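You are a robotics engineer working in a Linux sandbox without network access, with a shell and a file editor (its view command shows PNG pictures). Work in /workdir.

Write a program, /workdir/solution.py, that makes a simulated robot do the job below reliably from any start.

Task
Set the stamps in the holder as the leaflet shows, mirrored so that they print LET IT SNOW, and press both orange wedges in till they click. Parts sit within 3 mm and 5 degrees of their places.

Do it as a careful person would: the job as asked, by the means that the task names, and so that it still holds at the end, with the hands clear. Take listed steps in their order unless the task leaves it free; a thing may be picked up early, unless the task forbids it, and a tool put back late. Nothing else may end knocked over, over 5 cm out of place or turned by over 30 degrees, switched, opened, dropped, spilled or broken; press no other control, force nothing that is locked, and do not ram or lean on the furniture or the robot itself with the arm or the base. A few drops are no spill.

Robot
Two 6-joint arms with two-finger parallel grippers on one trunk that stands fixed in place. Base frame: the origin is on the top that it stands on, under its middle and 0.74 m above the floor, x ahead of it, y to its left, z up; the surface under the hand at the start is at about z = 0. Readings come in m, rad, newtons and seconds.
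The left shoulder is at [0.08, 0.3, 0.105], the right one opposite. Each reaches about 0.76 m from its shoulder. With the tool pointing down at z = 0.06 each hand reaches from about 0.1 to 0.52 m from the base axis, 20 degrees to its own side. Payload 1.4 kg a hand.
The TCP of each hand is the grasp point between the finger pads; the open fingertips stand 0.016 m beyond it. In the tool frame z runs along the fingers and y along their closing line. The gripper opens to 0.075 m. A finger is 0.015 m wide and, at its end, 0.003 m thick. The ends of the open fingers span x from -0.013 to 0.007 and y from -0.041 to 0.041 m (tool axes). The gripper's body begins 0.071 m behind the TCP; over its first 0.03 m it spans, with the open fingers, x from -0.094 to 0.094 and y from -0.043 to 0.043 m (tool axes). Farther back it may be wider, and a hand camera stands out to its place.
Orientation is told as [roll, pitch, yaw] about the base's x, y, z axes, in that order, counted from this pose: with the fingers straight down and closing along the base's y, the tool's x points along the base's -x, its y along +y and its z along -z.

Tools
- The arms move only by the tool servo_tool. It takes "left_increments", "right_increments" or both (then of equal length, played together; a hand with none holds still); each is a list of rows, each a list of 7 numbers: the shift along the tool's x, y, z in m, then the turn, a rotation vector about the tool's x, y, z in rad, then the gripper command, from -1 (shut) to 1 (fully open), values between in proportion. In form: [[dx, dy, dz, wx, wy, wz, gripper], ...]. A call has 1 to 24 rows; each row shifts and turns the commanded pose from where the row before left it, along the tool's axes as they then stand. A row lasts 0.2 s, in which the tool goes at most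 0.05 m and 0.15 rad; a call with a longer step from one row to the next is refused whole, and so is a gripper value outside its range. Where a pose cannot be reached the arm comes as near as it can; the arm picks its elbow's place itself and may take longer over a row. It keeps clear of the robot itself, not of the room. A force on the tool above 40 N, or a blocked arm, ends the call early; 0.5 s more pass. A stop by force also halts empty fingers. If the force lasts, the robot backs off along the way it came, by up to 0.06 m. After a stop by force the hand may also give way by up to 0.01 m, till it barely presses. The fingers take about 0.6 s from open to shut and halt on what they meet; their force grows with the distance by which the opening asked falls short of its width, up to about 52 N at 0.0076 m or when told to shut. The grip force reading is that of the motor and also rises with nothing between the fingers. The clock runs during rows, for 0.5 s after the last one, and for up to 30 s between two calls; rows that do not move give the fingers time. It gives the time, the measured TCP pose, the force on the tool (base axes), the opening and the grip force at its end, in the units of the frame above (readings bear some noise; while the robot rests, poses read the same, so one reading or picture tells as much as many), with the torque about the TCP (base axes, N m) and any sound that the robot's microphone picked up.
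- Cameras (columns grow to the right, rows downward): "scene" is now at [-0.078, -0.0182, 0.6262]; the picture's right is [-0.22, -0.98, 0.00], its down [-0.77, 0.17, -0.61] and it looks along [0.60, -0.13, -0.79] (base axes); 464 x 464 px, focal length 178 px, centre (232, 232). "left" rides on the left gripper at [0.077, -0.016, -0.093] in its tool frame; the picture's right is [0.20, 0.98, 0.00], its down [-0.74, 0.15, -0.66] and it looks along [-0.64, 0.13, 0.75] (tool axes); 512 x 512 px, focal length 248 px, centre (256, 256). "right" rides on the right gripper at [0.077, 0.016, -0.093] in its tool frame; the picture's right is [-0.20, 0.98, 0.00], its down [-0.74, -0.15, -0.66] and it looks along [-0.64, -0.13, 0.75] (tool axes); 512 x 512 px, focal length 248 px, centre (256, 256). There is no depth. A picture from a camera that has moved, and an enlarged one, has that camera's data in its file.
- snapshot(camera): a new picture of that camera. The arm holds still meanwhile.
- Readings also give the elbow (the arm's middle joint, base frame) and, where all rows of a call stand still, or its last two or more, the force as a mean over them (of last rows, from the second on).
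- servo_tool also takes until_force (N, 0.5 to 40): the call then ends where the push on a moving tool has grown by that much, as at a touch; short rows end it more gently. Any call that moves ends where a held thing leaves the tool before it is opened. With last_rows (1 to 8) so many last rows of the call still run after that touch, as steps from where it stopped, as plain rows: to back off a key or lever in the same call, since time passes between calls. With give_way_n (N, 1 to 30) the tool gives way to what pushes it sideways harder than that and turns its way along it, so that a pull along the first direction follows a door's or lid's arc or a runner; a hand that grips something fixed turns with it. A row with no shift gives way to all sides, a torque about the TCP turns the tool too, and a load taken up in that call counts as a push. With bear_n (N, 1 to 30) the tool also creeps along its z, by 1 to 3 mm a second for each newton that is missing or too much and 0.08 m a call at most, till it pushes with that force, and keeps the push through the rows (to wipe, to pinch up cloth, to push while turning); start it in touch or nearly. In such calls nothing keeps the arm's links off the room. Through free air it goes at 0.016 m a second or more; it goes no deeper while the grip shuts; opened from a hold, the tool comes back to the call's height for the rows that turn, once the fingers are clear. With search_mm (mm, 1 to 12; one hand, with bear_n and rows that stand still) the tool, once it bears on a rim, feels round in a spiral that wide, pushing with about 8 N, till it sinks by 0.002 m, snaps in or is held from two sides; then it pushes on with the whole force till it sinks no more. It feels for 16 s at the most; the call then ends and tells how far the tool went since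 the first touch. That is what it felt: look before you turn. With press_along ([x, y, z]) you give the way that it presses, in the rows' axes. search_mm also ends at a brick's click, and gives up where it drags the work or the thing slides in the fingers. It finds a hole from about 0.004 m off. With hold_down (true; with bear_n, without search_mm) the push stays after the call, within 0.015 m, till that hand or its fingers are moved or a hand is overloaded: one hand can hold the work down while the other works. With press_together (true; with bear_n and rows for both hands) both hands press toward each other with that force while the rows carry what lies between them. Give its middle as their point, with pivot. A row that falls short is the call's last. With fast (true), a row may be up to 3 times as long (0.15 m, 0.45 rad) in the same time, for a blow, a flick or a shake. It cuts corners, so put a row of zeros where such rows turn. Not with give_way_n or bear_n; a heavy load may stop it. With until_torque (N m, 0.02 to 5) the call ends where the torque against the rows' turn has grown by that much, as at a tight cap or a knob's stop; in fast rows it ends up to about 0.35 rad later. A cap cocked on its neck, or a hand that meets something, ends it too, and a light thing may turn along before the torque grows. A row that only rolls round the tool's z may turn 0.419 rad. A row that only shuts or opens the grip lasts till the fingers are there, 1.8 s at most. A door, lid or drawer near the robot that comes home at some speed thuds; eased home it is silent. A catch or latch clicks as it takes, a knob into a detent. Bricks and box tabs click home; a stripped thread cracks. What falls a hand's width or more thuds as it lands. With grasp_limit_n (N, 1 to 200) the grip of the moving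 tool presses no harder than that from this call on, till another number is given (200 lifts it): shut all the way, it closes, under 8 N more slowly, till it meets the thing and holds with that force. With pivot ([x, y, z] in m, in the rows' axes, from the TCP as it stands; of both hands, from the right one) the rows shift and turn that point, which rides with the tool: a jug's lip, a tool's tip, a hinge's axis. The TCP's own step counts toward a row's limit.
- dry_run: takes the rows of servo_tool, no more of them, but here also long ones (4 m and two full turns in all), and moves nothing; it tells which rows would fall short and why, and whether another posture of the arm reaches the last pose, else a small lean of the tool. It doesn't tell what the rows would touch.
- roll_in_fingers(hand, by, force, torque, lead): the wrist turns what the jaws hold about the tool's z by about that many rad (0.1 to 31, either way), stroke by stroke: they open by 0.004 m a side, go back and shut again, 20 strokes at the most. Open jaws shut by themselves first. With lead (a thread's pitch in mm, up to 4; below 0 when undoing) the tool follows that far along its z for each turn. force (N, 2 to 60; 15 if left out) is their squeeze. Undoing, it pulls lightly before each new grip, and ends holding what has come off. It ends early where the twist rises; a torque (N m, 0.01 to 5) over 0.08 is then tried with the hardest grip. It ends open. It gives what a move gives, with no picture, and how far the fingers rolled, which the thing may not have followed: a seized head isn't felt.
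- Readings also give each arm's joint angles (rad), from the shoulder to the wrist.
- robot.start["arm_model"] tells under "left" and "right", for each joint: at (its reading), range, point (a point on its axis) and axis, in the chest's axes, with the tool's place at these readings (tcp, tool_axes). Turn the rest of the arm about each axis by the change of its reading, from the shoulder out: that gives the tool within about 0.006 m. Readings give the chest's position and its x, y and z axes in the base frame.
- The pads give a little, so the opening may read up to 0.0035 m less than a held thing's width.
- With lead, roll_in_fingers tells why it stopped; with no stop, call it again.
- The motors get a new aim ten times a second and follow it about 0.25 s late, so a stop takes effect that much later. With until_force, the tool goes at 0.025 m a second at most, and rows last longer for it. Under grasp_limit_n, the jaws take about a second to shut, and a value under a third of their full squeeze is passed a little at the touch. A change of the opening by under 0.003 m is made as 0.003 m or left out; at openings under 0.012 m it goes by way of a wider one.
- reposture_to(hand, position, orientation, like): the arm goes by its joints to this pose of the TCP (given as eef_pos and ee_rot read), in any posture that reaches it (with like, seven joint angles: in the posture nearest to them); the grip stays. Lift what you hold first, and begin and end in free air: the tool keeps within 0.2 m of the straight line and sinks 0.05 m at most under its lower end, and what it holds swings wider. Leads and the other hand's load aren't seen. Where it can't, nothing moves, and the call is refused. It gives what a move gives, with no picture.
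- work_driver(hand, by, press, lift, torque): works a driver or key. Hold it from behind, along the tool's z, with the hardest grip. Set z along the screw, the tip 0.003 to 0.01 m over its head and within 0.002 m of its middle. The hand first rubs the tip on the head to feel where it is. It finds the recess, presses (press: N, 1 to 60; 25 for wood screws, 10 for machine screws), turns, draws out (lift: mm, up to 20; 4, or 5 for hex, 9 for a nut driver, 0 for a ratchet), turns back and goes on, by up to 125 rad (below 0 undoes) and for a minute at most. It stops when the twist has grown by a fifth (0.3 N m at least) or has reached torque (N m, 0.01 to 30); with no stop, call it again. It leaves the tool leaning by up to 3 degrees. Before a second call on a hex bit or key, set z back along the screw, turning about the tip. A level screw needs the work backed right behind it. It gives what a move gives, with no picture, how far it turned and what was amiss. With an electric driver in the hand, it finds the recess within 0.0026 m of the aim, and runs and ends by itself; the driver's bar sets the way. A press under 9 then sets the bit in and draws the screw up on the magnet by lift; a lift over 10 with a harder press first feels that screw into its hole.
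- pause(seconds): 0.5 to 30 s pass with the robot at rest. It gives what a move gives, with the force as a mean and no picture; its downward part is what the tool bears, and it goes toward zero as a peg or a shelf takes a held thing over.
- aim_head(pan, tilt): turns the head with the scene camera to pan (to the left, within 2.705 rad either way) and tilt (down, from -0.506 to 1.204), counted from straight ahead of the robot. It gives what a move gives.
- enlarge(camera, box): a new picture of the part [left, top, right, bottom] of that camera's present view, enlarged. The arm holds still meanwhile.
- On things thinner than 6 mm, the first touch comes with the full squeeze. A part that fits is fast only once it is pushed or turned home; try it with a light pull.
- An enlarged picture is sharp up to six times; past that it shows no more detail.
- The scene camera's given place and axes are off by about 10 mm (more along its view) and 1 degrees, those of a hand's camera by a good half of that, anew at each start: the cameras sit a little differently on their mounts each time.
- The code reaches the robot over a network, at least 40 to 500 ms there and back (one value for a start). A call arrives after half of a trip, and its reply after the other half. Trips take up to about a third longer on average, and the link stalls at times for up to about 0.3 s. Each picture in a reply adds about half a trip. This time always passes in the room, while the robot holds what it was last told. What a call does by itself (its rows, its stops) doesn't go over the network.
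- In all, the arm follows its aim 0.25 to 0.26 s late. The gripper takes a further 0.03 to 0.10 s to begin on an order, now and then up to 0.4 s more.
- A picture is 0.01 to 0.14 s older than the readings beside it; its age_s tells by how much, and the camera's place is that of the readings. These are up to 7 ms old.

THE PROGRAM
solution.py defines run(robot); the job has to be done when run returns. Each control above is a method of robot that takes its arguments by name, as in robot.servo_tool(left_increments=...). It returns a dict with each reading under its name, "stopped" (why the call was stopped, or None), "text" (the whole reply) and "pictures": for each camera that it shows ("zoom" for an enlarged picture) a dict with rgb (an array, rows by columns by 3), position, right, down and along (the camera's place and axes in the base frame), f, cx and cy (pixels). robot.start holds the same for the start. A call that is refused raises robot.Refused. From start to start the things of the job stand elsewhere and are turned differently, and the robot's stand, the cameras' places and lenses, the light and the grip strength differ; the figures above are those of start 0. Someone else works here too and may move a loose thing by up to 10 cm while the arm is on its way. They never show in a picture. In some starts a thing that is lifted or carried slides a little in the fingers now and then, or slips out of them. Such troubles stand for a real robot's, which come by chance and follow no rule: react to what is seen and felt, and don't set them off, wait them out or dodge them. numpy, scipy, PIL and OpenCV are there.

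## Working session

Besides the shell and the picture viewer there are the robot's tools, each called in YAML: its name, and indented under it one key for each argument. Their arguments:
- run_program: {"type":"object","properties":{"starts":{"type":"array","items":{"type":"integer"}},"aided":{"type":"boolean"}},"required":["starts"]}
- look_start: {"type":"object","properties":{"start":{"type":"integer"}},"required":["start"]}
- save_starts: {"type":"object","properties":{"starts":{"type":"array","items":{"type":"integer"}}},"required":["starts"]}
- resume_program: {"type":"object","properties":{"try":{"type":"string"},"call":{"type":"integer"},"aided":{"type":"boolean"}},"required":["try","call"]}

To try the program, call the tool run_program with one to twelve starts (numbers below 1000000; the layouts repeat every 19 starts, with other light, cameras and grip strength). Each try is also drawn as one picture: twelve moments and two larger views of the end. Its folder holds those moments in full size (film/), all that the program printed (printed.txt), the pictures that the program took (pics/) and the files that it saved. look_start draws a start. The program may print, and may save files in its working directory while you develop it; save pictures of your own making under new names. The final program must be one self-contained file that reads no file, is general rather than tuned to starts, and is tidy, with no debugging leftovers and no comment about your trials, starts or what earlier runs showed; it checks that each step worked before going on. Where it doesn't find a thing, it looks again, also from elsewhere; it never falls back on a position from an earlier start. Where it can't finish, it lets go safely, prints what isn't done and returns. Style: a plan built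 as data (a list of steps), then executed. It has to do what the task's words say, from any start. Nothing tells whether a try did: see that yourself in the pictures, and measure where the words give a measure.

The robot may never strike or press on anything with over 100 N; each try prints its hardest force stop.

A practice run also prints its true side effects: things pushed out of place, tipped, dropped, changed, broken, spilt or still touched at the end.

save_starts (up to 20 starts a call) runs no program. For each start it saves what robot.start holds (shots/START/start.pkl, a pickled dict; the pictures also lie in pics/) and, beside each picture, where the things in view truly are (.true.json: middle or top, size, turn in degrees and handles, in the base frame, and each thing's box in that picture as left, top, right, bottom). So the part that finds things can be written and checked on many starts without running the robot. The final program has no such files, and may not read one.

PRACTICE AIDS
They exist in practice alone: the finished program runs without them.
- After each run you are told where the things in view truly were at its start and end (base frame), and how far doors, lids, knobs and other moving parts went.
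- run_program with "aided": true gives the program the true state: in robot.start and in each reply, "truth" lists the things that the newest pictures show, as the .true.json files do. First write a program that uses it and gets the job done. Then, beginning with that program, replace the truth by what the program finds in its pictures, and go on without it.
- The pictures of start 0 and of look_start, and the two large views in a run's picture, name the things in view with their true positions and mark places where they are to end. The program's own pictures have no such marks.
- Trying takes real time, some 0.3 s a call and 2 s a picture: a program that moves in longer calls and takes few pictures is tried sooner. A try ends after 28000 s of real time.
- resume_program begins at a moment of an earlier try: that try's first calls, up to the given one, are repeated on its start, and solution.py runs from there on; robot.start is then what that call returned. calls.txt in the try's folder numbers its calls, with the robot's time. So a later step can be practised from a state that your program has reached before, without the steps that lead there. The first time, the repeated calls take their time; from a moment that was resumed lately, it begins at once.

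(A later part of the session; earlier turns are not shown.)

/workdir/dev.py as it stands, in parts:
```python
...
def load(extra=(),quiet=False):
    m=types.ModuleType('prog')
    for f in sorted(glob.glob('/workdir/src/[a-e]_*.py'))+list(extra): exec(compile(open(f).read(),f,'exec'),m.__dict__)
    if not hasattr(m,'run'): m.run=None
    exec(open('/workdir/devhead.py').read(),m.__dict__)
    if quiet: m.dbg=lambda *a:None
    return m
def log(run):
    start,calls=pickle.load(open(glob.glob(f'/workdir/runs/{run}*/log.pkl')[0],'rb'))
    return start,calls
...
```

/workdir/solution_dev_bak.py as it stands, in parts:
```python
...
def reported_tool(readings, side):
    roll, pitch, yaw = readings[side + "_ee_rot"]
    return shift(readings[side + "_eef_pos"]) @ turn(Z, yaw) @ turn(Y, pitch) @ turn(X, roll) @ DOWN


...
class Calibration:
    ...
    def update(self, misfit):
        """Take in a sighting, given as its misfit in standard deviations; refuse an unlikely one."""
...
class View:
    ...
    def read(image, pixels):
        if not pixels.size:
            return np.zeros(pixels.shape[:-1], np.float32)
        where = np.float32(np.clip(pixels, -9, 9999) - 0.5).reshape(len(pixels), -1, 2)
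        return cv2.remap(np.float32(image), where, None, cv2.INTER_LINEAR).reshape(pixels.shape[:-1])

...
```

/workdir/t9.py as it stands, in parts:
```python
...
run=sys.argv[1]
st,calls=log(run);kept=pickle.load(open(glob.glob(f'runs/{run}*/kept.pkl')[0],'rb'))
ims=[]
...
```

resume_program:
  try: "012_start3"
  call: 303
  aided: true

```text
start 3: the program ran to its end; ended at 493 s after 31 calls; force stops 1, the hardest at 42 N; side effects: none; picture: runs/013_start3/film.png
truly, at the start (base frame, m): letter l stamp middle [0.328, 0.082, 0.021], turned -90.0 degrees; letter e stamp middle [0.248, -0.325, 0.021], turned 17.0 degrees; letter t stamp middle [0.358, -0.401, 0.021], turned 106.0 degrees; snowflake peg stamp middle [0.193, 0.151, 0.021], turned 77.0 degrees; letter i stamp middle [0.216, -0.226, 0.021], turned 144.0 degrees; letter t stamp middle [0.415, 0.04, 0.021], turned 68.0 degrees; snowflake peg stamp middle [0.207, 0.228, 0.021], turned 137.0 degrees; letter s stamp middle [0.439, 0.154, 0.021], turned -99.0 degrees; letter n stamp middle [0.433, -0.361, 0.021], turned 177.0 degrees; letter o stamp middle [0.279, 0.098, 0.021], turned 136.0 degrees; letter w stamp middle [0.424, -0.26, 0.021], turned 68.0 degrees; snowflake peg stamp middle [0.201, -0.157, 0.021], turned 140.0 degrees; locking wedge middle [0.48, -0.121, 0.017], turned -104.0 degrees; locking wedge middle [0.486, 0.03, 0.017], turned -126.0 degrees; snowflake t-shirt middle [0.283, 0.429, 0.032], its own corners (two of the hem, then the upper outer ends) [[0.204, 0.425, 0.001], [0.276, 0.433, 0.001], [0.332, 0.331, 0.001], [0.228, 0.506, 0.001]], the middle of its top edge [0.367, 0.406, 0.005], 20% lying open; green project board middle [0.345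, -0.07, 0.004], turned -90.0 degrees
truly, at the end (base frame, m): letter l stamp middle [0.328, -0.14, 0.03], turned -90.0 degrees; letter e stamp middle [0.328, -0.116, 0.03], turned -90.0 degrees; letter t stamp middle [0.328, -0.02, 0.03], turned -90.0 degrees; snowflake peg stamp middle [0.193, 0.151, 0.021], turned 77.0 degrees; letter i stamp middle [0.328, -0.044, 0.03], turned 90.0 degrees; letter t stamp middle [0.328, -0.092, 0.03], turned -90.0 degrees; snowflake peg stamp middle [0.207, 0.228, 0.021], turned 137.0 degrees; letter s stamp middle [0.439, 0.154, 0.021], turned -99.0 degrees; letter n stamp middle [0.433, -0.361, 0.021], turned 177.0 degrees; letter o stamp middle [0.279, 0.098, 0.021], turned 136.0 degrees; letter w stamp middle [0.424, -0.26, 0.021], turned 68.0 degrees; snowflake peg stamp middle [0.328, -0.068, 0.03], turned 90.0 degrees; locking wedge middle [0.328, 0.002, 0.03], turned -90.0 degrees; stamp holder middle [0.305, -0.07, 0.018], turned -90.0 degrees; green project board middle [0.345, -0.07, 0.004], turned -90.0 degrees; greeting leaflet middle [0.634, -0.08, 0.133], turned -90.0 degrees
ng wedge', 'centre': [0.486, 0.03, 0.017], 'size': [0.018, 0.024, 0.023], 'yaw': -127.0, 'tilt': 90, 'foot_top_z': [0.008, 0.026]}
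    {'name': 'stamp holder', 'centre': [0.305, -0.07, 0.018], 'size': [0.19, 0.096, 0.019], 'yaw': -90.0, 'tilt': 0, 'foot_top_z': [0.008, 0.027]}
8 [0.3144, -0.001, 0.0499] [-0.1, 1.7, 31.5] [0.12, 0.02, 0.01] None []
    {'name': 'locking wedge', 'centre': [0.327, 0.003, 0.03], 'size': [0.018, 0.024, 0.023], 'yaw': -90.0, 'tilt': 9, 'foot_top_z': [0.017, 0.043]}
    {'name': 'locking wedge', 'centre': [0.486, 0.03, 0.017], 'size': [0.018, 0.024, 0.023], 'yaw': -128.0, 'tilt': 90, 'foot_top_z': [0.008, 0.026]}
    {'name': 'stamp holder', 'centre': [0.305, -0.07, 0.018], 'size': [0.19, 0.096, 0.019], 'yaw': -90.0, 'tilt': 0, 'foot_top_z': [0.008, 0.027]}
9 [0.3143, -0.001, 0.0497] [-0.5, 0.6, 32.2] [0.1, 0.0, 0.02] None []
    {'name': 'locking wedge', 'centre': [0.327, 0.003, 0.03], 'size': [0.018, 0.024, 0.023], 'yaw': -90.0, 'tilt': 9, 'foot_top_z': [0.017, 0.043]}
    {'name': 'locking wedge', 'centre': [0.486, 0.03, 0.017], 'size': [0.018, 0.024, 0.023], 'yaw': -128.0, 'tilt': 90, 'foot_top_z': [0.008, 0.026]}
    {'name': 'stamp holder', 'centre': [0.305, -0.07, 0.018], 'size': [0.19, 0.096, 0.019], 'yaw': -90.0, 'tilt': 0, 'foot_top_z': [0.008, 0.027]}
10 [0.314, -0.0012, 0.0494] [0.2, 1.5, 37.2] [0.12, 0.02, 0.02] None []
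11 [0.3127, 0.0012, 0.057] [-1.1, 2.0, 14.8] [0.13, 0.03, -0.01] stopped in row 2 (left hand): the force on the tool passed its limit at 42 N (the readings are from after the stop); the commanded pose is now the measured one []
    {'name': 'locking wedge', 'centre': [0.327, 0.002, 0.03], 'size': [0.018, 0.024, 0.023], 'yaw': -90.0, 'tilt': 9, 'foot_top_z': [0.017, 0.043]}
    {'name': 'locking wedge', 'centre': [0.486, 0.03, 0.017], 'size': [0.018, 0.024, 0.023], 'yaw': -127.0, 'tilt': 90, 'foot_top_z': [0.008, 0.026]}
    {'name': 'stamp holder', 'centre': [0.305, -0.07, 0.018], 'size': [0.19, 0.096, 0.019], 'yaw': -90.0, 'tilt': 0, 'foot_top_z': [0.008, 0.027]}
    {'name': 'locking wedge', 'centre': [0.328, 0.002, 0.03], 'size': [0.018, 0.024, 0.023], 'yaw': -90.0, 'tilt': 0, 'foot_top_z': [0.018, 0.041]}
    {'name': 'locking wedge', 'centre': [0.486, 0.03, 0.017], 'size': [0.018, 0.024, 0.023], 'yaw': -126.0, 'tilt': 90, 'foot_top_z': [0.008, 0.026]}
    {'name': 'stamp holder', 'centre': [0.305, -0.07, 0.018], 'size': [0.19, 0.096, 0.019], 'yaw': -90.0, 'tilt': 0, 'foot_top_z': [0.008, 0.027]}
```

```bash
cd /workdir; grep -v "0.486\|holder" runs/013_start3/printed.txt | cut -c1-170; ls runs/013_start3/pics; python3 - <<'E'
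import glob,cv2,numpy as np
f=sorted(glob.glob('/workdir/runs/013_start3/pics/*zoom*.png'));print(f)
ims=[cv2.resize(np.clip(255*(cv2.imread(x)/255.)**0.7,0,255).astype(np.uint8),(450,450)) for x in f]
ims+=[0*ims[0]]*(-len(ims)%3)
cv2.imwrite('/workdir/pics/calls.png',np.vstack([np.hstack(ims[i:i+3]) for i in range(0,len(ims),3)]))
E
```

```text
    {'name': 'locking wedge', 'centre': [0.327, 0.003, 0.03], 'size': [0.018, 0.024, 0.023], 'yaw': -90.0, 'tilt': 8, 'foot_top_z': [0.017, 0.043]}
0 [0.3176, -0.0027, 0.0582] [2.2, -1.3, 8.9] [0.11, 0.03, 0.0] None []
1 [0.317, -0.0027, 0.058] [1.2, -1.2, 11.9] [0.09, 0.01, 0.01] None []
2 [0.3173, -0.0022, 0.0571] [0.5, -0.4, 16.7] [0.09, -0.03, 0.02] None []
3 [0.3174, -0.0019, 0.0566] [-0.4, 0.8, 19.3] [0.08, 0.02, -0.01] None []
    {'name': 'locking wedge', 'centre': [0.327, 0.003, 0.03], 'size': [0.018, 0.024, 0.023], 'yaw': -90.0, 'tilt': 8, 'foot_top_z': [0.017, 0.043]}
4 [0.3169, -0.0018, 0.0564] [-0.4, 1.0, 23.3] [0.08, 0.07, 0.04] None []
5 [0.3165, -0.002, 0.0555] [-1.6, 2.7, 25.3] [0.09, 0.01, 0.0] None []
    {'name': 'locking wedge', 'centre': [0.327, 0.003, 0.03], 'size': [0.018, 0.024, 0.023], 'yaw': -90.0, 'tilt': 8, 'foot_top_z': [0.017, 0.043]}
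6 [0.315, -0.0014, 0.0528] [0.1, 1.7, 27.6] [0.12, 0.08, 0.0] None []
    {'name': 'locking wedge', 'centre': [0.327, 0.003, 0.03], 'size': [0.018, 0.024, 0.023], 'yaw': -90.0, 'tilt': 8, 'foot_top_z': [0.017, 0.043]}
7 [0.3146, -0.0009, 0.0507] [0.1, 1.8, 27.5] [0.1, 0.04, 0.01] None []
    {'name': 'locking wedge', 'centre': [0.327, 0.003, 0.03], 'size': [0.018, 0.024, 0.023], 'yaw': -90.0, 'tilt': 8, 'foot_top_z': [0.017, 0.043]}
8 [0.3144, -0.001, 0.0499] [-0.1, 1.7, 31.5] [0.12, 0.02, 0.01] None []
    {'name': 'locking wedge', 'centre': [0.327, 0.003, 0.03], 'size': [0.018, 0.024, 0.023], 'yaw': -90.0, 'tilt': 9, 'foot_top_z': [0.017, 0.043]}
9 [0.3143, -0.001, 0.0497] [-0.5, 0.6, 32.2] [0.1, 0.0, 0.02] None []
    {'name': 'locking wedge', 'centre': [0.327, 0.003, 0.03], 'size': [0.018, 0.024, 0.023], 'yaw': -90.0, 'tilt': 9, 'foot_top_z': [0.017, 0.043]}
10 [0.314, -0.0012, 0.0494] [0.2, 1.5, 37.2] [0.12, 0.02, 0.02] None []
11 [0.3127, 0.0012, 0.057] [-1.1, 2.0, 14.8] [0.13, 0.03, -0.01] stopped in row 2 (left hand): the force on the tool passed its limit at 42 N (the readings are from after
    {'name': 'locking wedge', 'centre': [0.327, 0.002, 0.03], 'size': [0.018, 0.024, 0.023], 'yaw': -90.0, 'tilt': 9, 'foot_top_z': [0.017, 0.043]}
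    {'name': 'locking wedge', 'centre': [0.328, 0.002, 0.03], 'size': [0.018, 0.024, 0.023], 'yaw': -90.0, 'tilt': 0, 'foot_top_z': [0.018, 0.041]}
346_left.json
346_left.png
347_zoom.json
347_zoom.png
352_left.json
352_left.png
353_zoom.json
353_zoom.png
356_left.json
356_left.png
357_zoom.json
357_zoom.png
359_left.json
359_left.png
360_zoom.json
360_zoom.png
362_left.json
362_left.png
363_zoom.json
363_zoom.png
365_left.json
365_left.png
366_zoom.json
366_zoom.png
369_left.json
369_left.png
370_zoom.json
370_zoom.png
373_left.json
373_left.png
374_zoom.json
374_zoom.png
376_left.json
376_left.png
377_zoom.json
377_zoom.png
['/workdir/runs/013_start3/pics/347_zoom.png', '/workdir/runs/013_start3/pics/353_zoom.png', '/workdir/runs/013_start3/pics/357_zoom.png', '/workdir/runs/013_start3/pics/360_zoom.png', '/workdir/runs/013_start3/pics/363_zoom.png', '/workdir/runs/013_start3/pics/366_zoom.png', '/workdir/runs/013_start3/pics/370_zoom.png', '/workdir/runs/013_start3/pics/374_zoom.png', '/workdir/runs/013_start3/pics/377_zoom.png']
```

View /workdir/pics/calls.png

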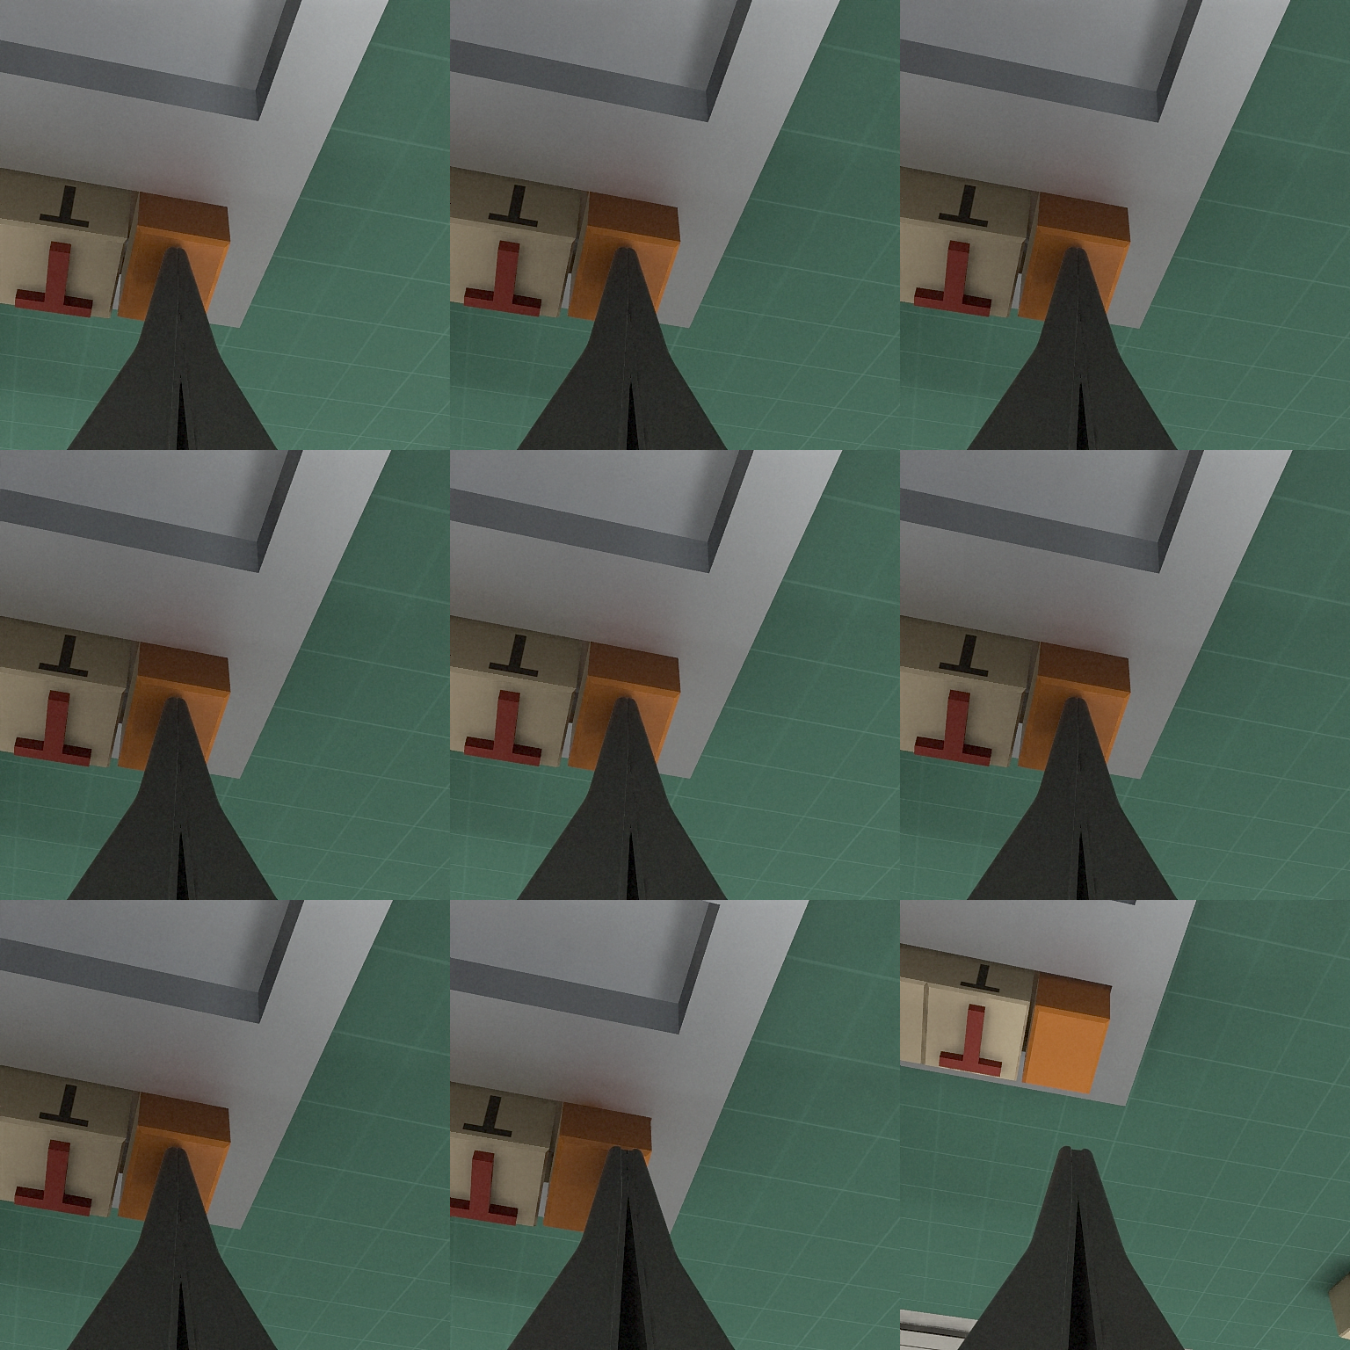

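```bash
cd /workdir; cat > solution.py <<'E'
import numpy as np, cv2
from scipy.spatial.transform import Rotation as R
def run(robot):
    r = robot.start
    def show(r, tag):
        print(tag, r["left_eef_pos"], r["left_wrist_force"], r["left_moment"], r["left_gripper_width"], r["stopped"], [l for l in r["text"].split("\n") if "heard" in l])
    def truth():
        z = robot.snapshot(camera="left")
        for t in z["truth"]:
            if "wedge" in t["name"] and t["centre"][0] < 0.4: print("   ", t["centre"], t["tilt"], t["foot_top_z"])
    rot = R.from_euler("xyz", r["left_ee_rot"]).as_matrix() @ np.diag([-1, 1, -1])
    gripping = r["left_gripper_width"] > 0.01
    def go(v, n=2):
        return robot.servo_tool(left_increments=[[*map(float, rot.T @ v / n), 0, 0, 0, -1]] * n + [[0, 0, 0, 0, 0, 0, -1]])
    truth()
    if not gripping:
        r = go(np.array([0, -0.003, -0.004])); show(r, "over"); truth()
    for k in range(13):
        r = go(np.array([0, -0.0004, -0.0025]))
        show(r, k); truth()
        if r["stopped"] or "heard" in r["text"]: break
    if gripping: r = robot.servo_tool(left_increments=[[0, 0, 0, 0, 0, 0, 0]] * 3); show(r, "open")
    r = robot.servo_tool(left_increments=[[*map(float, rot.T @ [0, 0, 0.01]), 0, 0, 0, 0 if gripping else -1]] * 6)
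    truth()
E
```

```text
(no output)
```

resume_program:
  try: "012_start3"
  call: 301
  aided: true

```text
start 3: the program ran to its end; ended at 492 s after 31 calls; force stops 0; side effects: none; picture: runs/014_start3/film.png
truly, at the start (base frame, m): letter l stamp middle [0.328, 0.082, 0.021], turned -90.0 degrees; letter e stamp middle [0.248, -0.325, 0.021], turned 17.0 degrees; letter t stamp middle [0.358, -0.401, 0.021], turned 106.0 degrees; snowflake peg stamp middle [0.193, 0.151, 0.021], turned 77.0 degrees; letter i stamp middle [0.216, -0.226, 0.021], turned 144.0 degrees; letter t stamp middle [0.415, 0.04, 0.021], turned 68.0 degrees; snowflake peg stamp middle [0.207, 0.228, 0.021], turned 137.0 degrees; letter s stamp middle [0.439, 0.154, 0.021], turned -99.0 degrees; letter n stamp middle [0.433, -0.361, 0.021], turned 177.0 degrees; letter o stamp middle [0.279, 0.098, 0.021], turned 136.0 degrees; letter w stamp middle [0.424, -0.26, 0.021], turned 68.0 degrees; snowflake peg stamp middle [0.201, -0.157, 0.021], turned 140.0 degrees; locking wedge middle [0.48, -0.121, 0.017], turned -104.0 degrees; locking wedge middle [0.486, 0.03, 0.017], turned -126.0 degrees; snowflake t-shirt middle [0.283, 0.429, 0.032], its own corners (two of the hem, then the upper outer ends) [[0.204, 0.425, 0.001], [0.276, 0.433, 0.001], [0.332, 0.331, 0.001], [0.228, 0.506, 0.001]], the middle of its top edge [0.367, 0.406, 0.005], 20% lying open; green project board middle [0.345, -0.07, 0.004], turned -90.0 degrees
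truly, at the end (base frame, m): letter l stamp middle [0.328, -0.14, 0.03], turned -90.0 degrees; letter e stamp middle [0.328, -0.116, 0.03], turned -90.0 degrees; letter t stamp middle [0.328, -0.02, 0.03], turned -90.0 degrees; snowflake peg stamp middle [0.193, 0.151, 0.021], turned 77.0 degrees; letter i stamp middle [0.328, -0.044, 0.03], turned 90.0 degrees; letter t stamp middle [0.328, -0.092, 0.03], turned -90.0 degrees; snowflake peg stamp middle [0.207, 0.228, 0.021], turned 137.0 degrees; letter s stamp middle [0.439, 0.154, 0.021], turned -99.0 degrees; letter n stamp middle [0.433, -0.361, 0.021], turned 177.0 degrees; letter o stamp middle [0.279, 0.098, 0.021], turned 136.0 degrees; letter w stamp middle [0.424, -0.26, 0.021], turned 68.0 degrees; snowflake peg stamp middle [0.328, -0.068, 0.03], turned 90.0 degrees; locking wedge middle [0.328, 0.002, 0.03], turned -91.0 degrees; stamp holder middle [0.305, -0.07, 0.018], turned -90.0 degrees; green project board middle [0.345, -0.07, 0.004], turned -90.0 degrees; greeting leaflet middle [0.634, -0.08, 0.133], turned -90.0 degrees
    [0.328, 0.002, 0.03] 0 [0.018, 0.041]
over [0.3203, -0.0046, 0.0646] [0.2, 1.2, 0.2] [0.02, 0.01, 0.0] 0.0 None []
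    [0.328, 0.002, 0.03] 0 [0.018, 0.041]
0 [0.321, -0.0059, 0.0628] [-1.2, 1.6, 0.3] [0.0, 0.04, -0.01] 0.0 None []
    [0.328, 0.002, 0.03] 0 [0.018, 0.041]
1 [0.3209, -0.0062, 0.0611] [-0.2, 0.7, 0.7] [0.02, 0.04, -0.06] 0.0 None []
    [0.328, 0.002, 0.03] 0 [0.018, 0.041]
2 [0.319, -0.0069, 0.059] [0.7, -1.9, 4.4] [0.09, 0.03, -0.02] 0.0 None []
    [0.327, 0.002, 0.03] 7 [0.017, 0.043]
3 [0.319, -0.0073, 0.0585] [1.6, -0.8, 8.3] [0.07, 0.02, 0.0] 0.0 None []
    [0.327, 0.002, 0.03] 9 [0.017, 0.044]
4 [0.319, -0.0076, 0.058] [-0.3, 0.9, 10.5] [0.07, 0.02, -0.02] 0.0 None []
    [0.327, 0.002, 0.03] 9 [0.016, 0.044]
5 [0.3186, -0.0076, 0.0574] [-0.1, -1.0, 15.4] [0.11, 0.03, 0.0] 0.0 None []
    [0.327, 0.002, 0.03] 9 [0.016, 0.044]
6 [0.3184, -0.0082, 0.0569] [-1.3, 2.8, 18.0] [0.1, 0.03, -0.01] 0.0 None []
    [0.327, 0.002, 0.03] 10 [0.016, 0.044]
7 [0.318, -0.0085, 0.0565] [0.1, 0.9, 22.9] [0.15, 0.04, 0.0] 0.0 None []
    [0.327, 0.001, 0.03] 10 [0.016, 0.044]
8 [0.3177, -0.0083, 0.0555] [0.1, 2.0, 25.1] [0.18, 0.07, 0.04] 0.0 None []
    [0.327, 0.001, 0.03] 11 [0.016, 0.044]
9 [0.3167, -0.0079, 0.0539] [-0.5, 1.4, 26.9] [0.12, 0.03, -0.01] 0.0 None []
    [0.327, 0.001, 0.03] 11 [0.016, 0.044]
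10 [0.3167, -0.0079, 0.0525] [-0.5, 3.2, 25.0] [0.1, 0.05, -0.02] 0.0 None []
    [0.327, 0.001, 0.03] 11 [0.016, 0.044]
11 [0.3164, -0.008, 0.0504] [0.0, 1.7, 29.2] [0.14, 0.03, 0.02] 0.0 None []
    [0.327, 0.001, 0.03] 12 [0.016, 0.045]
12 [0.3159, -0.0081, 0.0498] [0.9, 2.1, 32.3] [0.13, 0.07, 0.02] 0.0 None []
    [0.327, 0.001, 0.03] 13 [0.016, 0.045]
    [0.328, 0.002, 0.03] 0 [0.018, 0.041]
```

resume_program:
  try: "012_start3"
  call: 294
  aided: true

```text
start 3: the program ran to its end; ended at 484 s after 30 calls; force stops 1, the hardest at 41 N; side effects: none; picture: runs/015_start3/film.png
truly, at the start (base frame, m): letter l stamp middle [0.328, 0.082, 0.021], turned -90.0 degrees; letter e stamp middle [0.248, -0.325, 0.021], turned 17.0 degrees; letter t stamp middle [0.358, -0.401, 0.021], turned 106.0 degrees; snowflake peg stamp middle [0.193, 0.151, 0.021], turned 77.0 degrees; letter i stamp middle [0.216, -0.226, 0.021], turned 144.0 degrees; letter t stamp middle [0.415, 0.04, 0.021], turned 68.0 degrees; snowflake peg stamp middle [0.207, 0.228, 0.021], turned 137.0 degrees; letter s stamp middle [0.439, 0.154, 0.021], turned -99.0 degrees; letter n stamp middle [0.433, -0.361, 0.021], turned 177.0 degrees; letter o stamp middle [0.279, 0.098, 0.021], turned 136.0 degrees; letter w stamp middle [0.424, -0.26, 0.021], turned 68.0 degrees; snowflake peg stamp middle [0.201, -0.157, 0.021], turned 140.0 degrees; locking wedge middle [0.48, -0.121, 0.017], turned -104.0 degrees; locking wedge middle [0.486, 0.03, 0.017], turned -126.0 degrees; snowflake t-shirt middle [0.283, 0.429, 0.032], its own corners (two of the hem, then the upper outer ends) [[0.204, 0.425, 0.001], [0.276, 0.433, 0.001], [0.332, 0.331, 0.001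], [0.228, 0.506, 0.001]], the middle of its top edge [0.367, 0.406, 0.005], 20% lying open; green project board middle [0.345, -0.07, 0.004], turned -90.0 degrees
truly, at the end (base frame, m): letter l stamp middle [0.328, -0.14, 0.03], turned -90.0 degrees; letter e stamp middle [0.328, -0.116, 0.03], turned -90.0 degrees; letter t stamp middle [0.328, -0.019, 0.03], turned -89.0 degrees; snowflake peg stamp middle [0.193, 0.151, 0.021], turned 77.0 degrees; letter i stamp middle [0.328, -0.044, 0.03], turned 91.0 degrees; letter t stamp middle [0.328, -0.092, 0.03], turned -89.0 degrees; snowflake peg stamp middle [0.207, 0.228, 0.021], turned 137.0 degrees; letter s stamp middle [0.439, 0.154, 0.021], turned -99.0 degrees; letter n stamp middle [0.433, -0.361, 0.021], turned 177.0 degrees; letter o stamp middle [0.279, 0.098, 0.021], turned 136.0 degrees; letter w stamp middle [0.424, -0.26, 0.021], turned 68.0 degrees; snowflake peg stamp middle [0.328, -0.068, 0.03], turned 91.0 degrees; locking wedge middle [0.328, 0.003, 0.03], turned -90.0 degrees; locking wedge middle [0.486, 0.03, 0.017], turned -126.0 degrees; stamp holder middle [0.305, -0.07, 0.018], turned -90.0 degrees; green project board middle [0.345, -0.07, 0.004], turned -90.0 degrees
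    [0.328, 0.003, 0.031] 1 [0.019, 0.043]
0 [0.3233, 0.0033, 0.0449] [-1.7, 3.3, 1.1] [-0.05, -0.04, 0.0] 0.0225 None []
    [0.328, 0.003, 0.031] 1 [0.019, 0.043]
1 [0.3229, 0.0032, 0.0445] [1.2, -1.7, 7.2] [-0.04, 0.01, -0.03] 0.0225 None []
    [0.328, 0.003, 0.031] 1 [0.019, 0.042]
2 [0.323, 0.0032, 0.0436] [1.6, -1.7, 12.6] [-0.15, -0.02, -0.03] 0.0225 None []
    [0.328, 0.003, 0.031] 1 [0.019, 0.042]
3 [0.323, 0.0035, 0.0429] [0.5, -2.1, 16.9] [0.0, 0.24, -0.04] 0.0225 None []
    [0.328, 0.003, 0.031] 1 [0.019, 0.042]
4 [0.3231, 0.0037, 0.0424] [-1.9, 1.0, 20.3] [0.03, 0.26, 0.0] 0.0225 None []
    [0.328, 0.003, 0.031] 1 [0.019, 0.042]
5 [0.3227, 0.0032, 0.042] [-1.0, 0.8, 21.5] [-0.03, 0.28, 0.01] 0.0225 None []
    [0.328, 0.003, 0.031] 1 [0.019, 0.042]
6 [0.3219, 0.004, 0.041] [-0.2, 0.7, 24.2] [0.03, 0.31, -0.01] 0.0225 None []
    [0.328, 0.003, 0.031] 1 [0.019, 0.042]
7 [0.3209, 0.0043, 0.0397] [0.5, -0.6, 27.5] [-0.01, 0.35, -0.01] 0.0225 None []
    [0.328, 0.003, 0.03] 1 [0.019, 0.042]
8 [0.3212, 0.0049, 0.0373] [-0.5, -0.3, 28.7] [0.03, 0.34, -0.01] 0.0225 None []
    [0.328, 0.003, 0.031] 1 [0.019, 0.042]
9 [0.3213, 0.0054, 0.0362] [-0.1, -1.3, 29.5] [0.05, 0.36, -0.06] 0.0225 None []
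    [0.328, 0.003, 0.031] 1 [0.019, 0.042]
10 [0.3212, 0.0054, 0.0357] [-0.4, -1.8, 33.3] [0.05, 0.43, 0.01] 0.0225 None []
    [0.328, 0.003, 0.031] 2 [0.019, 0.042]
11 [0.321, 0.0053, 0.0351] [-3.3, 1.2, 35.7] [0.01, 0.42, -0.01] 0.0225 None []
    [0.328, 0.003, 0.031] 2 [0.019, 0.042]
12 [0.3227, 0.0036, 0.043] [0.0, -1.6, 15.8] [0.02, 0.18, 0.0] 0.0225 stopped in row 3 (left hand): the force on the tool passed its limit at 41 N (the readings are from after the stop); the commanded pose is now the measured one []
    [0.328, 0.003, 0.031] 2 [0.019, 0.043]
open [0.3278, 0.0025, 0.0437] [2.0, -1.0, 16.6] [0.02, 0.33, 0.03] 0.0372 None []
    [0.328, 0.003, 0.03] 0 [0.018, 0.041]
```

```bash
cd /workdir; cat > solution.py <<'E'
import numpy as np, cv2
from scipy.spatial.transform import Rotation as R
def run(robot):
    r = robot.start
    def show(r, tag):
        print(tag, r["left_eef_pos"], np.degrees(r["left_ee_rot"]).round(1), r["left_wrist_force"], r["left_moment"], r["left_gripper_width"], r["stopped"], [l for l in r["text"].split("\n") if "heard" in l])
    def truth():
        z = robot.snapshot(camera="left")
        for t in z["truth"]:
            if "wedge" in t["name"] and t["centre"][0] < 0.4: print("   ", t["centre"], t["tilt"], t["foot_top_z"])
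    rot = R.from_euler("xyz", r["left_ee_rot"]).as_matrix() @ np.diag([-1, 1, -1])
    gripping = r["left_gripper_width"] > 0.01
    g = -1
    def go(v, n=2):
        return robot.servo_tool(left_increments=[[*map(float, rot.T @ v / n), 0, 0, 0, g]] * n + [[0, 0, 0, 0, 0, 0, g]])
    truth()
    if gripping:
        g = -0.1
        r = robot.servo_tool(left_increments=[[0, 0, 0, 0, 0, 0, g]]); show(r, "open")
        r = go(np.array([0, 0, 0.015])); show(r, "up")
        r = go(np.array([0, 0, -0.010])); show(r, "down")
        g = -1
        r = robot.servo_tool(left_increments=[[0, 0, 0, 0, 0, 0, g]]); show(r, "shut"); truth()
    else:
        g = -0.84
        w = rot.T @ [0, np.radians(5), 0]
        r = robot.servo_tool(left_increments=[[0, 0, 0, *map(float, w), g]] * 2 + [[0, 0, 0, 0, 0, 0, g]]); show(r, "turned")
        rot = R.from_euler("xyz", r["left_ee_rot"]).as_matrix() @ np.diag([-1, 1, -1])
        r = go(np.array([0, -0.001, -0.004])); show(r, "over"); truth()
        robot.enlarge(camera="left", box=[196, 150, 356, 310])
    for k in range(13):
        r = go(np.array([0, 0, -0.0025]))
        show(r, k); truth()
        if r["stopped"] or "heard" in r["text"]: break
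    robot.enlarge(camera="left", box=[196, 150, 356, 310])
    if gripping: r = robot.servo_tool(left_increments=[[0, 0, 0, 0, 0, 0, 0]] * 3); show(r, "open")
    r = robot.servo_tool(left_increments=[[*map(float, rot.T @ [0, 0, 0.01]), 0, 0, 0, 0 if gripping else -1]] * 6)
    truth()
E
```

```text
(no output)
```

resume_program:
  try: "012_start3"
  call: 301
  aided: true

```text
start 3: the program ran to its end; ended at 485 s after 22 calls; force stops 0; side effects: none; picture: runs/016_start3/film.png
truly, at the start (base frame, m): letter l stamp middle [0.328, 0.082, 0.021], turned -90.0 degrees; letter e stamp middle [0.248, -0.325, 0.021], turned 17.0 degrees; letter t stamp middle [0.358, -0.401, 0.021], turned 106.0 degrees; snowflake peg stamp middle [0.193, 0.151, 0.021], turned 77.0 degrees; letter i stamp middle [0.216, -0.226, 0.021], turned 144.0 degrees; letter t stamp middle [0.415, 0.04, 0.021], turned 68.0 degrees; snowflake peg stamp middle [0.207, 0.228, 0.021], turned 137.0 degrees; letter s stamp middle [0.439, 0.154, 0.021], turned -99.0 degrees; letter n stamp middle [0.433, -0.361, 0.021], turned 177.0 degrees; letter o stamp middle [0.279, 0.098, 0.021], turned 136.0 degrees; letter w stamp middle [0.424, -0.26, 0.021], turned 68.0 degrees; snowflake peg stamp middle [0.201, -0.157, 0.021], turned 140.0 degrees; locking wedge middle [0.48, -0.121, 0.017], turned -104.0 degrees; locking wedge middle [0.486, 0.03, 0.017], turned -126.0 degrees; snowflake t-shirt middle [0.283, 0.429, 0.032], its own corners (two of the hem, then the upper outer ends) [[0.204, 0.425, 0.001], [0.276, 0.433, 0.001], [0.332, 0.331, 0.001], [0.228, 0.506, 0.001]], the middle of its top edge [0.367, 0.406, 0.005], 20% lying open; green project board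 middle [0.345, -0.07, 0.004], turned -90.0 degrees
truly, at the end (base frame, m): letter l stamp middle [0.328, -0.14, 0.03], turned -90.0 degrees; letter e stamp middle [0.328, -0.116, 0.03], turned -90.0 degrees; letter t stamp middle [0.328, -0.02, 0.03], turned -90.0 degrees; snowflake peg stamp middle [0.193, 0.151, 0.021], turned 77.0 degrees; letter i stamp middle [0.328, -0.044, 0.03], turned 90.0 degrees; letter t stamp middle [0.328, -0.092, 0.03], turned -90.0 degrees; snowflake peg stamp middle [0.207, 0.228, 0.021], turned 137.0 degrees; letter s stamp middle [0.439, 0.154, 0.021], turned -99.0 degrees; letter n stamp middle [0.433, -0.361, 0.021], turned 177.0 degrees; letter o stamp middle [0.279, 0.098, 0.021], turned 136.0 degrees; letter w stamp middle [0.424, -0.26, 0.021], turned 68.0 degrees; snowflake peg stamp middle [0.328, -0.068, 0.03], turned 90.0 degrees; locking wedge middle [0.328, 0.003, 0.029], turned -90.0 degrees; stamp holder middle [0.305, -0.07, 0.018], turned -90.0 degrees; green project board middle [0.345, -0.07, 0.004], turned -90.0 degrees; greeting leaflet middle [0.634, -0.08, 0.133], turned -90.0 degrees
    [0.328, 0.002, 0.03] 0 [0.018, 0.041]
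turned [0.3224, -0.002, 0.0684] [-2.1  0.1  3.3] [-2.2, 2.9, -1.1] [0.01, -0.05, 0.03] 0.006 None []
over [0.3218, -0.0025, 0.0641] [-1.7  0.5  3.2] [-2.7, 2.0, -0.9] [0.0, 0.01, -0.01] 0.006 None []
    [0.328, 0.002, 0.03] 0 [0.018, 0.041]
0 [0.3218, -0.003, 0.0636] [-1.8  0.5  3.2] [-0.6, 0.8, 0.4] [0.05, 0.0, -0.04] 0.006 None []
    [0.328, 0.002, 0.03] 0 [0.018, 0.041]
1 [0.3217, -0.0025, 0.0599] [-1.7  0.6  3.2] [0.5, -1.0, 0.6] [0.06, 0.01, 0.0] 0.006 None []
    [0.328, 0.002, 0.03] 0 [0.018, 0.041]
2 [0.3217, -0.0025, 0.0591] [-1.8  0.6  3.2] [3.2, -2.3, 5.9] [0.07, -0.04, 0.0] 0.006 None []
    [0.328, 0.002, 0.03] 1 [0.018, 0.041]
3 [0.321, -0.0028, 0.0584] [-1.9  0.8  3.3] [3.7, -1.3, 9.2] [0.0, -0.13, -0.01] 0.006 None []
    [0.328, 0.002, 0.03] 1 [0.018, 0.041]
4 [0.3205, -0.0028, 0.058] [-2.1  0.9  3.3] [1.9, -1.9, 11.7] [0.08, -0.1, 0.01] 0.006 None []
    [0.327, 0.002, 0.03] 2 [0.018, 0.041]
5 [0.3197, -0.0034, 0.0571] [-2.1  1.   3.2] [2.1, -0.3, 14.5] [0.1, -0.11, -0.01] 0.006 None []
    [0.327, 0.002, 0.029] 2 [0.017, 0.041]
6 [0.3203, -0.0032, 0.0562] [-2.1  0.8  3.2] [2.0, -0.4, 17.0] [0.18, -0.02, 0.01] 0.0062 None ['heard: snap']
    [0.328, 0.003, 0.029] 0 [0.017, 0.04]
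    [0.328, 0.003, 0.029] 0 [0.017, 0.04]
```

resume_program:
  try: "012_start3"
  call: 294
  aided: true

```text
start 3: the program ran to its end; ended at 476 s after 18 calls; force stops 0; side effects: none; picture: runs/017_start3/film.png
truly, at the start (base frame, m): letter l stamp middle [0.328, 0.082, 0.021], turned -90.0 degrees; letter e stamp middle [0.248, -0.325, 0.021], turned 17.0 degrees; letter t stamp middle [0.358, -0.401, 0.021], turned 106.0 degrees; snowflake peg stamp middle [0.193, 0.151, 0.021], turned 77.0 degrees; letter i stamp middle [0.216, -0.226, 0.021], turned 144.0 degrees; letter t stamp middle [0.415, 0.04, 0.021], turned 68.0 degrees; snowflake peg stamp middle [0.207, 0.228, 0.021], turned 137.0 degrees; letter s stamp middle [0.439, 0.154, 0.021], turned -99.0 degrees; letter n stamp middle [0.433, -0.361, 0.021], turned 177.0 degrees; letter o stamp middle [0.279, 0.098, 0.021], turned 136.0 degrees; letter w stamp middle [0.424, -0.26, 0.021], turned 68.0 degrees; snowflake peg stamp middle [0.201, -0.157, 0.021], turned 140.0 degrees; locking wedge middle [0.48, -0.121, 0.017], turned -104.0 degrees; locking wedge middle [0.486, 0.03, 0.017], turned -126.0 degrees; snowflake t-shirt middle [0.283, 0.429, 0.032], its own corners (two of the hem, then the upper outer ends) [[0.204, 0.425, 0.001], [0.276, 0.433, 0.001], [0.332, 0.331, 0.001], [0.228, 0.506, 0.001]], the middle of its top edge [0.367, 0.406, 0.005], 20% lying open; green project board middle [0.345, -0.07, 0.004], turned -90.0 degrees
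truly, at the end (base frame, m): letter l stamp middle [0.328, -0.14, 0.03], turned -90.0 degrees; letter e stamp middle [0.328, -0.116, 0.03], turned -90.0 degrees; letter t stamp middle [0.328, -0.02, 0.03], turned -90.0 degrees; snowflake peg stamp middle [0.193, 0.151, 0.021], turned 77.0 degrees; letter i stamp middle [0.328, -0.044, 0.03], turned 90.0 degrees; letter t stamp middle [0.328, -0.092, 0.03], turned -90.0 degrees; snowflake peg stamp middle [0.207, 0.228, 0.021], turned 137.0 degrees; letter s stamp middle [0.439, 0.154, 0.021], turned -99.0 degrees; letter n stamp middle [0.433, -0.361, 0.021], turned 177.0 degrees; letter o stamp middle [0.279, 0.098, 0.021], turned 136.0 degrees; letter w stamp middle [0.424, -0.26, 0.021], turned 68.0 degrees; snowflake peg stamp middle [0.328, -0.068, 0.03], turned 90.0 degrees; locking wedge middle [0.328, 0.003, 0.029], turned -90.0 degrees; locking wedge middle [0.486, 0.03, 0.017], turned -126.0 degrees; stamp holder middle [0.305, -0.07, 0.018], turned -90.0 degrees; green project board middle [0.345, -0.07, 0.004], turned -90.0 degrees
    [0.328, 0.003, 0.031] 1 [0.019, 0.043]
open [0.3232, 0.0039, 0.0452] [ -0.3  -6.2 -87.5] [0.5, 0.6, -0.3] [0.0, -0.03, 0.01] 0.0337 None []
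up [0.3237, 0.0031, 0.0584] [ -0.3  -6.2 -87.5] [0.8, -0.4, -1.3] [-0.01, -0.02, -0.01] 0.0336 None []
down [0.3237, 0.0042, 0.0518] [ -0.4  -6.1 -87.4] [-0.1, 0.6, 0.4] [-0.03, -0.01, 0.02] 0.0336 None []
shut [0.3241, 0.0038, 0.0514] [ -0.4  -6.1 -87.4] [-0.2, -0.1, 2.4] [0.03, 0.0, -0.02] 0.0225 None []
    [0.328, 0.002, 0.03] 0 [0.018, 0.041]
0 [0.3239, 0.004, 0.0508] [ -0.3  -6.1 -87.4] [0.6, 0.1, 6.0] [-0.02, 0.06, 0.03] 0.0225 None []
    [0.328, 0.002, 0.03] 0 [0.018, 0.041]
1 [0.3237, 0.0041, 0.0504] [ -0.2  -6.2 -87.5] [2.0, -2.6, 10.2] [-0.06, 0.07, 0.01] 0.0225 None []
    [0.328, 0.003, 0.03] 0 [0.018, 0.041]
2 [0.3237, 0.0045, 0.0498] [ -0.2  -6.2 -87.5] [1.1, -2.3, 11.8] [-0.05, 0.07, -0.03] 0.0225 None []
    [0.328, 0.003, 0.03] 0 [0.018, 0.041]
3 [0.3233, 0.0041, 0.0485] [ -0.2  -6.2 -87.4] [-0.3, -2.9, 14.1] [0.03, 0.19, 0.03] 0.0225 None ['heard: snap']
    [0.328, 0.003, 0.029] 0 [0.017, 0.04]
open [0.3234, 0.0046, 0.0441] [ -0.6  -5.9 -87.2] [1.2, -3.4, 7.6] [0.09, 0.15, 0.02] 0.0375 None []
    [0.328, 0.003, 0.029] 0 [0.017, 0.04]
```

```bash
cd /workdir; cp solution_dev_bak.py solution.py; cat > t11.py <<'E'
from dev import *
import re
m=load();globals().update({k:v for k,v in m.__dict__.items() if k[0]!='_'})
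for run in sys.argv[1:]:
    st,calls=log(run);kept=pickle.load(open(glob.glob(f'runs/{run}*/kept.pkl')[0],'rb'))
    notes=open(glob.glob(f'runs/{run}*/notes.txt')[0]).read().split('\n')
    for i,l in enumerate(notes):
        if ' floor ' in l:
            n=int(l[1:l.index(']')]); g=[k for k in kept if k[1]=='grasp' and k[0]<n][-1]
            side=[x for x in notes[:i] if ' play ' in x][-1].split()[2]
            T=reported_tool(calls[n-1][2],side)
            gs=[x for x in notes[:i] if '  grasp ' in x][-1]
            print(run,n,g[2],side,'camera','left' if T[Y,X]>0 else 'right','lean',round(float(np.degrees(np.arcsin(T[Z,X])))),re.findall(r'\[[^\]]*\]',gs)[1],l.split('floor')[1][:20],'slideF',calls[n-2][2][side+'_wrist_force'])
E
python3 t11.py 010_start8 011_start8 012_start8 012_start3
```

```text
010_start8 89 L right camera right lean 4 [0.71 0.51]  [-0.19 -5.75 -0.15  slideF [1.1, 2.6, 0.7]
010_start8 125 E right camera right lean 8 [0.71 0.59]  [-0.71 -6.62  0.32  slideF [1.6, 2.9, 0.2]
010_start8 151 T right camera right lean 8 [0.73 0.62]  [-0.44 -6.82  0.63  slideF [1.9, 1.7, 0.4]
010_start8 172 * right camera right lean 8 [0.8  0.58]  [-0.53 -5.72 -0.13  slideF [0.6, 3.4, 1.0]
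010_start8 200 I right camera right lean 8 [0.74 0.64]  [-0.51 -5.69  0.66  slideF [1.8, 3.4, 0.1]
010_start8 226 T right camera right lean 5 [0.73 0.57]  [ 0.21 -6.73  0.74  slideF [2.2, 1.6, 0.6]
011_start8 84 L right camera right lean 4 [0.73 0.52]  [ 0.22 -5.48 -0.02  slideF [2.2, 2.1, 1.0]
011_start8 105 E right camera right lean 8 [0.73 0.61]  [ 0.01 -5.74  0.12  slideF [1.7, 2.2, 1.0]
011_start8 126 T right camera right lean 8 [0.73 0.63]  [ 0.04 -6.87 -0.03  slideF [1.5, 2.7, 0.0]
011_start8 149 * right camera right lean 8 [0.79 0.57]  [ 0.49 -5.92 -0.01  slideF [1.7, 2.3, 0.3]
011_start8 172 I right camera right lean 8 [0.78 0.58]  [ 0.71 -6.54  1.16  slideF [1.1, 2.6, 0.3]
011_start8 193 T right camera right lean 5 [0.73 0.58]  [-0.13 -6.53  1.16  slideF [2.0, 2.6, 0.5]
011_start8 243 wedge right camera right lean 7 [0.79 0.86]  [ 0.38  0.23 -0.37  slideF [-1.9, -0.9, 2.0]
012_start8 83 L right camera right lean 4 [-6.67 -0.47 20.82]  [ 0.63 -0.8  -1.21  slideF [1.3, 2.2, -0.1]
012_start8 103 E right camera right lean 8 [-2.41 -0.53 19.76]  [ 0.02 -1.19  0.44  slideF [1.0, 3.4, -0.4]
012_start8 129 T right camera right lean 9 [-4.62 -0.35 19.42]  [ 0.84 -1.42  0.6   slideF [0.1, 1.0, 0.5]
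012_start8 149 * right camera right lean 8 [-4.13 -0.56 20.52]  [ 0.4  -0.65 -0.09  slideF [1.3, 3.6, 0.0]
012_start8 175 I right camera right lean 8 [-5.63 -0.47 18.21]  [ 0.13  0.25  0.46  slideF [2.3, 3.6, 0.3]
012_start8 197 T right camera right lean 5 [-5.05 -0.31 20.54]  [ 0.01 -1.4   0.8   slideF [1.5, 3.2, 0.0]
012_start8 249 wedge right camera right lean 6 [-3.7  -0.43 19.17]  [ 0.44  0.6  -0.69  slideF [-0.1, 1.8, -0.4]
012_start8 278 * right camera right lean 4 [-5.46 -0.59 19.76]  [-0.16 -0.47  0.2   slideF [0.6, 2.1, 0.7]
012_start8 330 S right camera right lean 4 [-4.31 -0.45 21.34]  [ 0.35 -0.41  0.02  slideF [0.8, 2.5, 0.9]
012_start8 352 N right camera right lean 3 [-4.15 -0.5  20.53]  [ 0.7  -1.37  0.22  slideF [0.1, 3.3, 0.2]
012_start8 426 O right camera right lean 5 [-3.05 -0.45 18.73]  [ 0.03 -1.57  1.22  slideF [1.5, 2.0, 1.2]
012_start8 446 W right camera right lean 3 [-5.09 -0.51 20.08]  [ 0.77 -1.66  0.87  slideF [1.0, 3.2, 0.1]
012_start8 466 * right camera right lean 2 [-7.66 -0.55 15.3 ]  [ 0.43  3.6   2.04  slideF [0.0, 4.2, 7.0]
012_start3 90 L right camera right lean -12 [-6.   -0.62 16.83]  [ 0.92  2.21  4.21  slideF [1.3, 3.0, 3.4]
012_start3 124 E right camera right lean 10 [-3.4  -0.46 18.55]  [ 0.85 -0.41  1.65  slideF [2.7, 3.0, 2.9]
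012_start3 169 T right camera right lean 10 [-5.25 -0.62 17.53]  [ 0.99  0.1   1.68  slideF [1.1, 3.9, 0.2]
012_start3 191 * right camera right lean 10 [-3.99 -0.81 17.34]  [ 0.76 -1.21  2.55  slideF [2.9, 3.5, 1.4]
012_start3 213 I right camera right lean 4 [-7.12 -0.9  20.14]  [ 1.12  0.58  0.09  slideF [2.1, 4.0, 0.8]
012_start3 238 T right camera right lean 1 [-2.59 -0.84 17.57]  [ 1.23 -0.74  1.59  slideF [1.6, 1.6, -0.2]
012_start3 294 wedge left camera left lean -6 [-2.91 -0.32 17.78]  [-0.44 -0.32  1.33  slideF [0.6, -1.2, 1.2]
```

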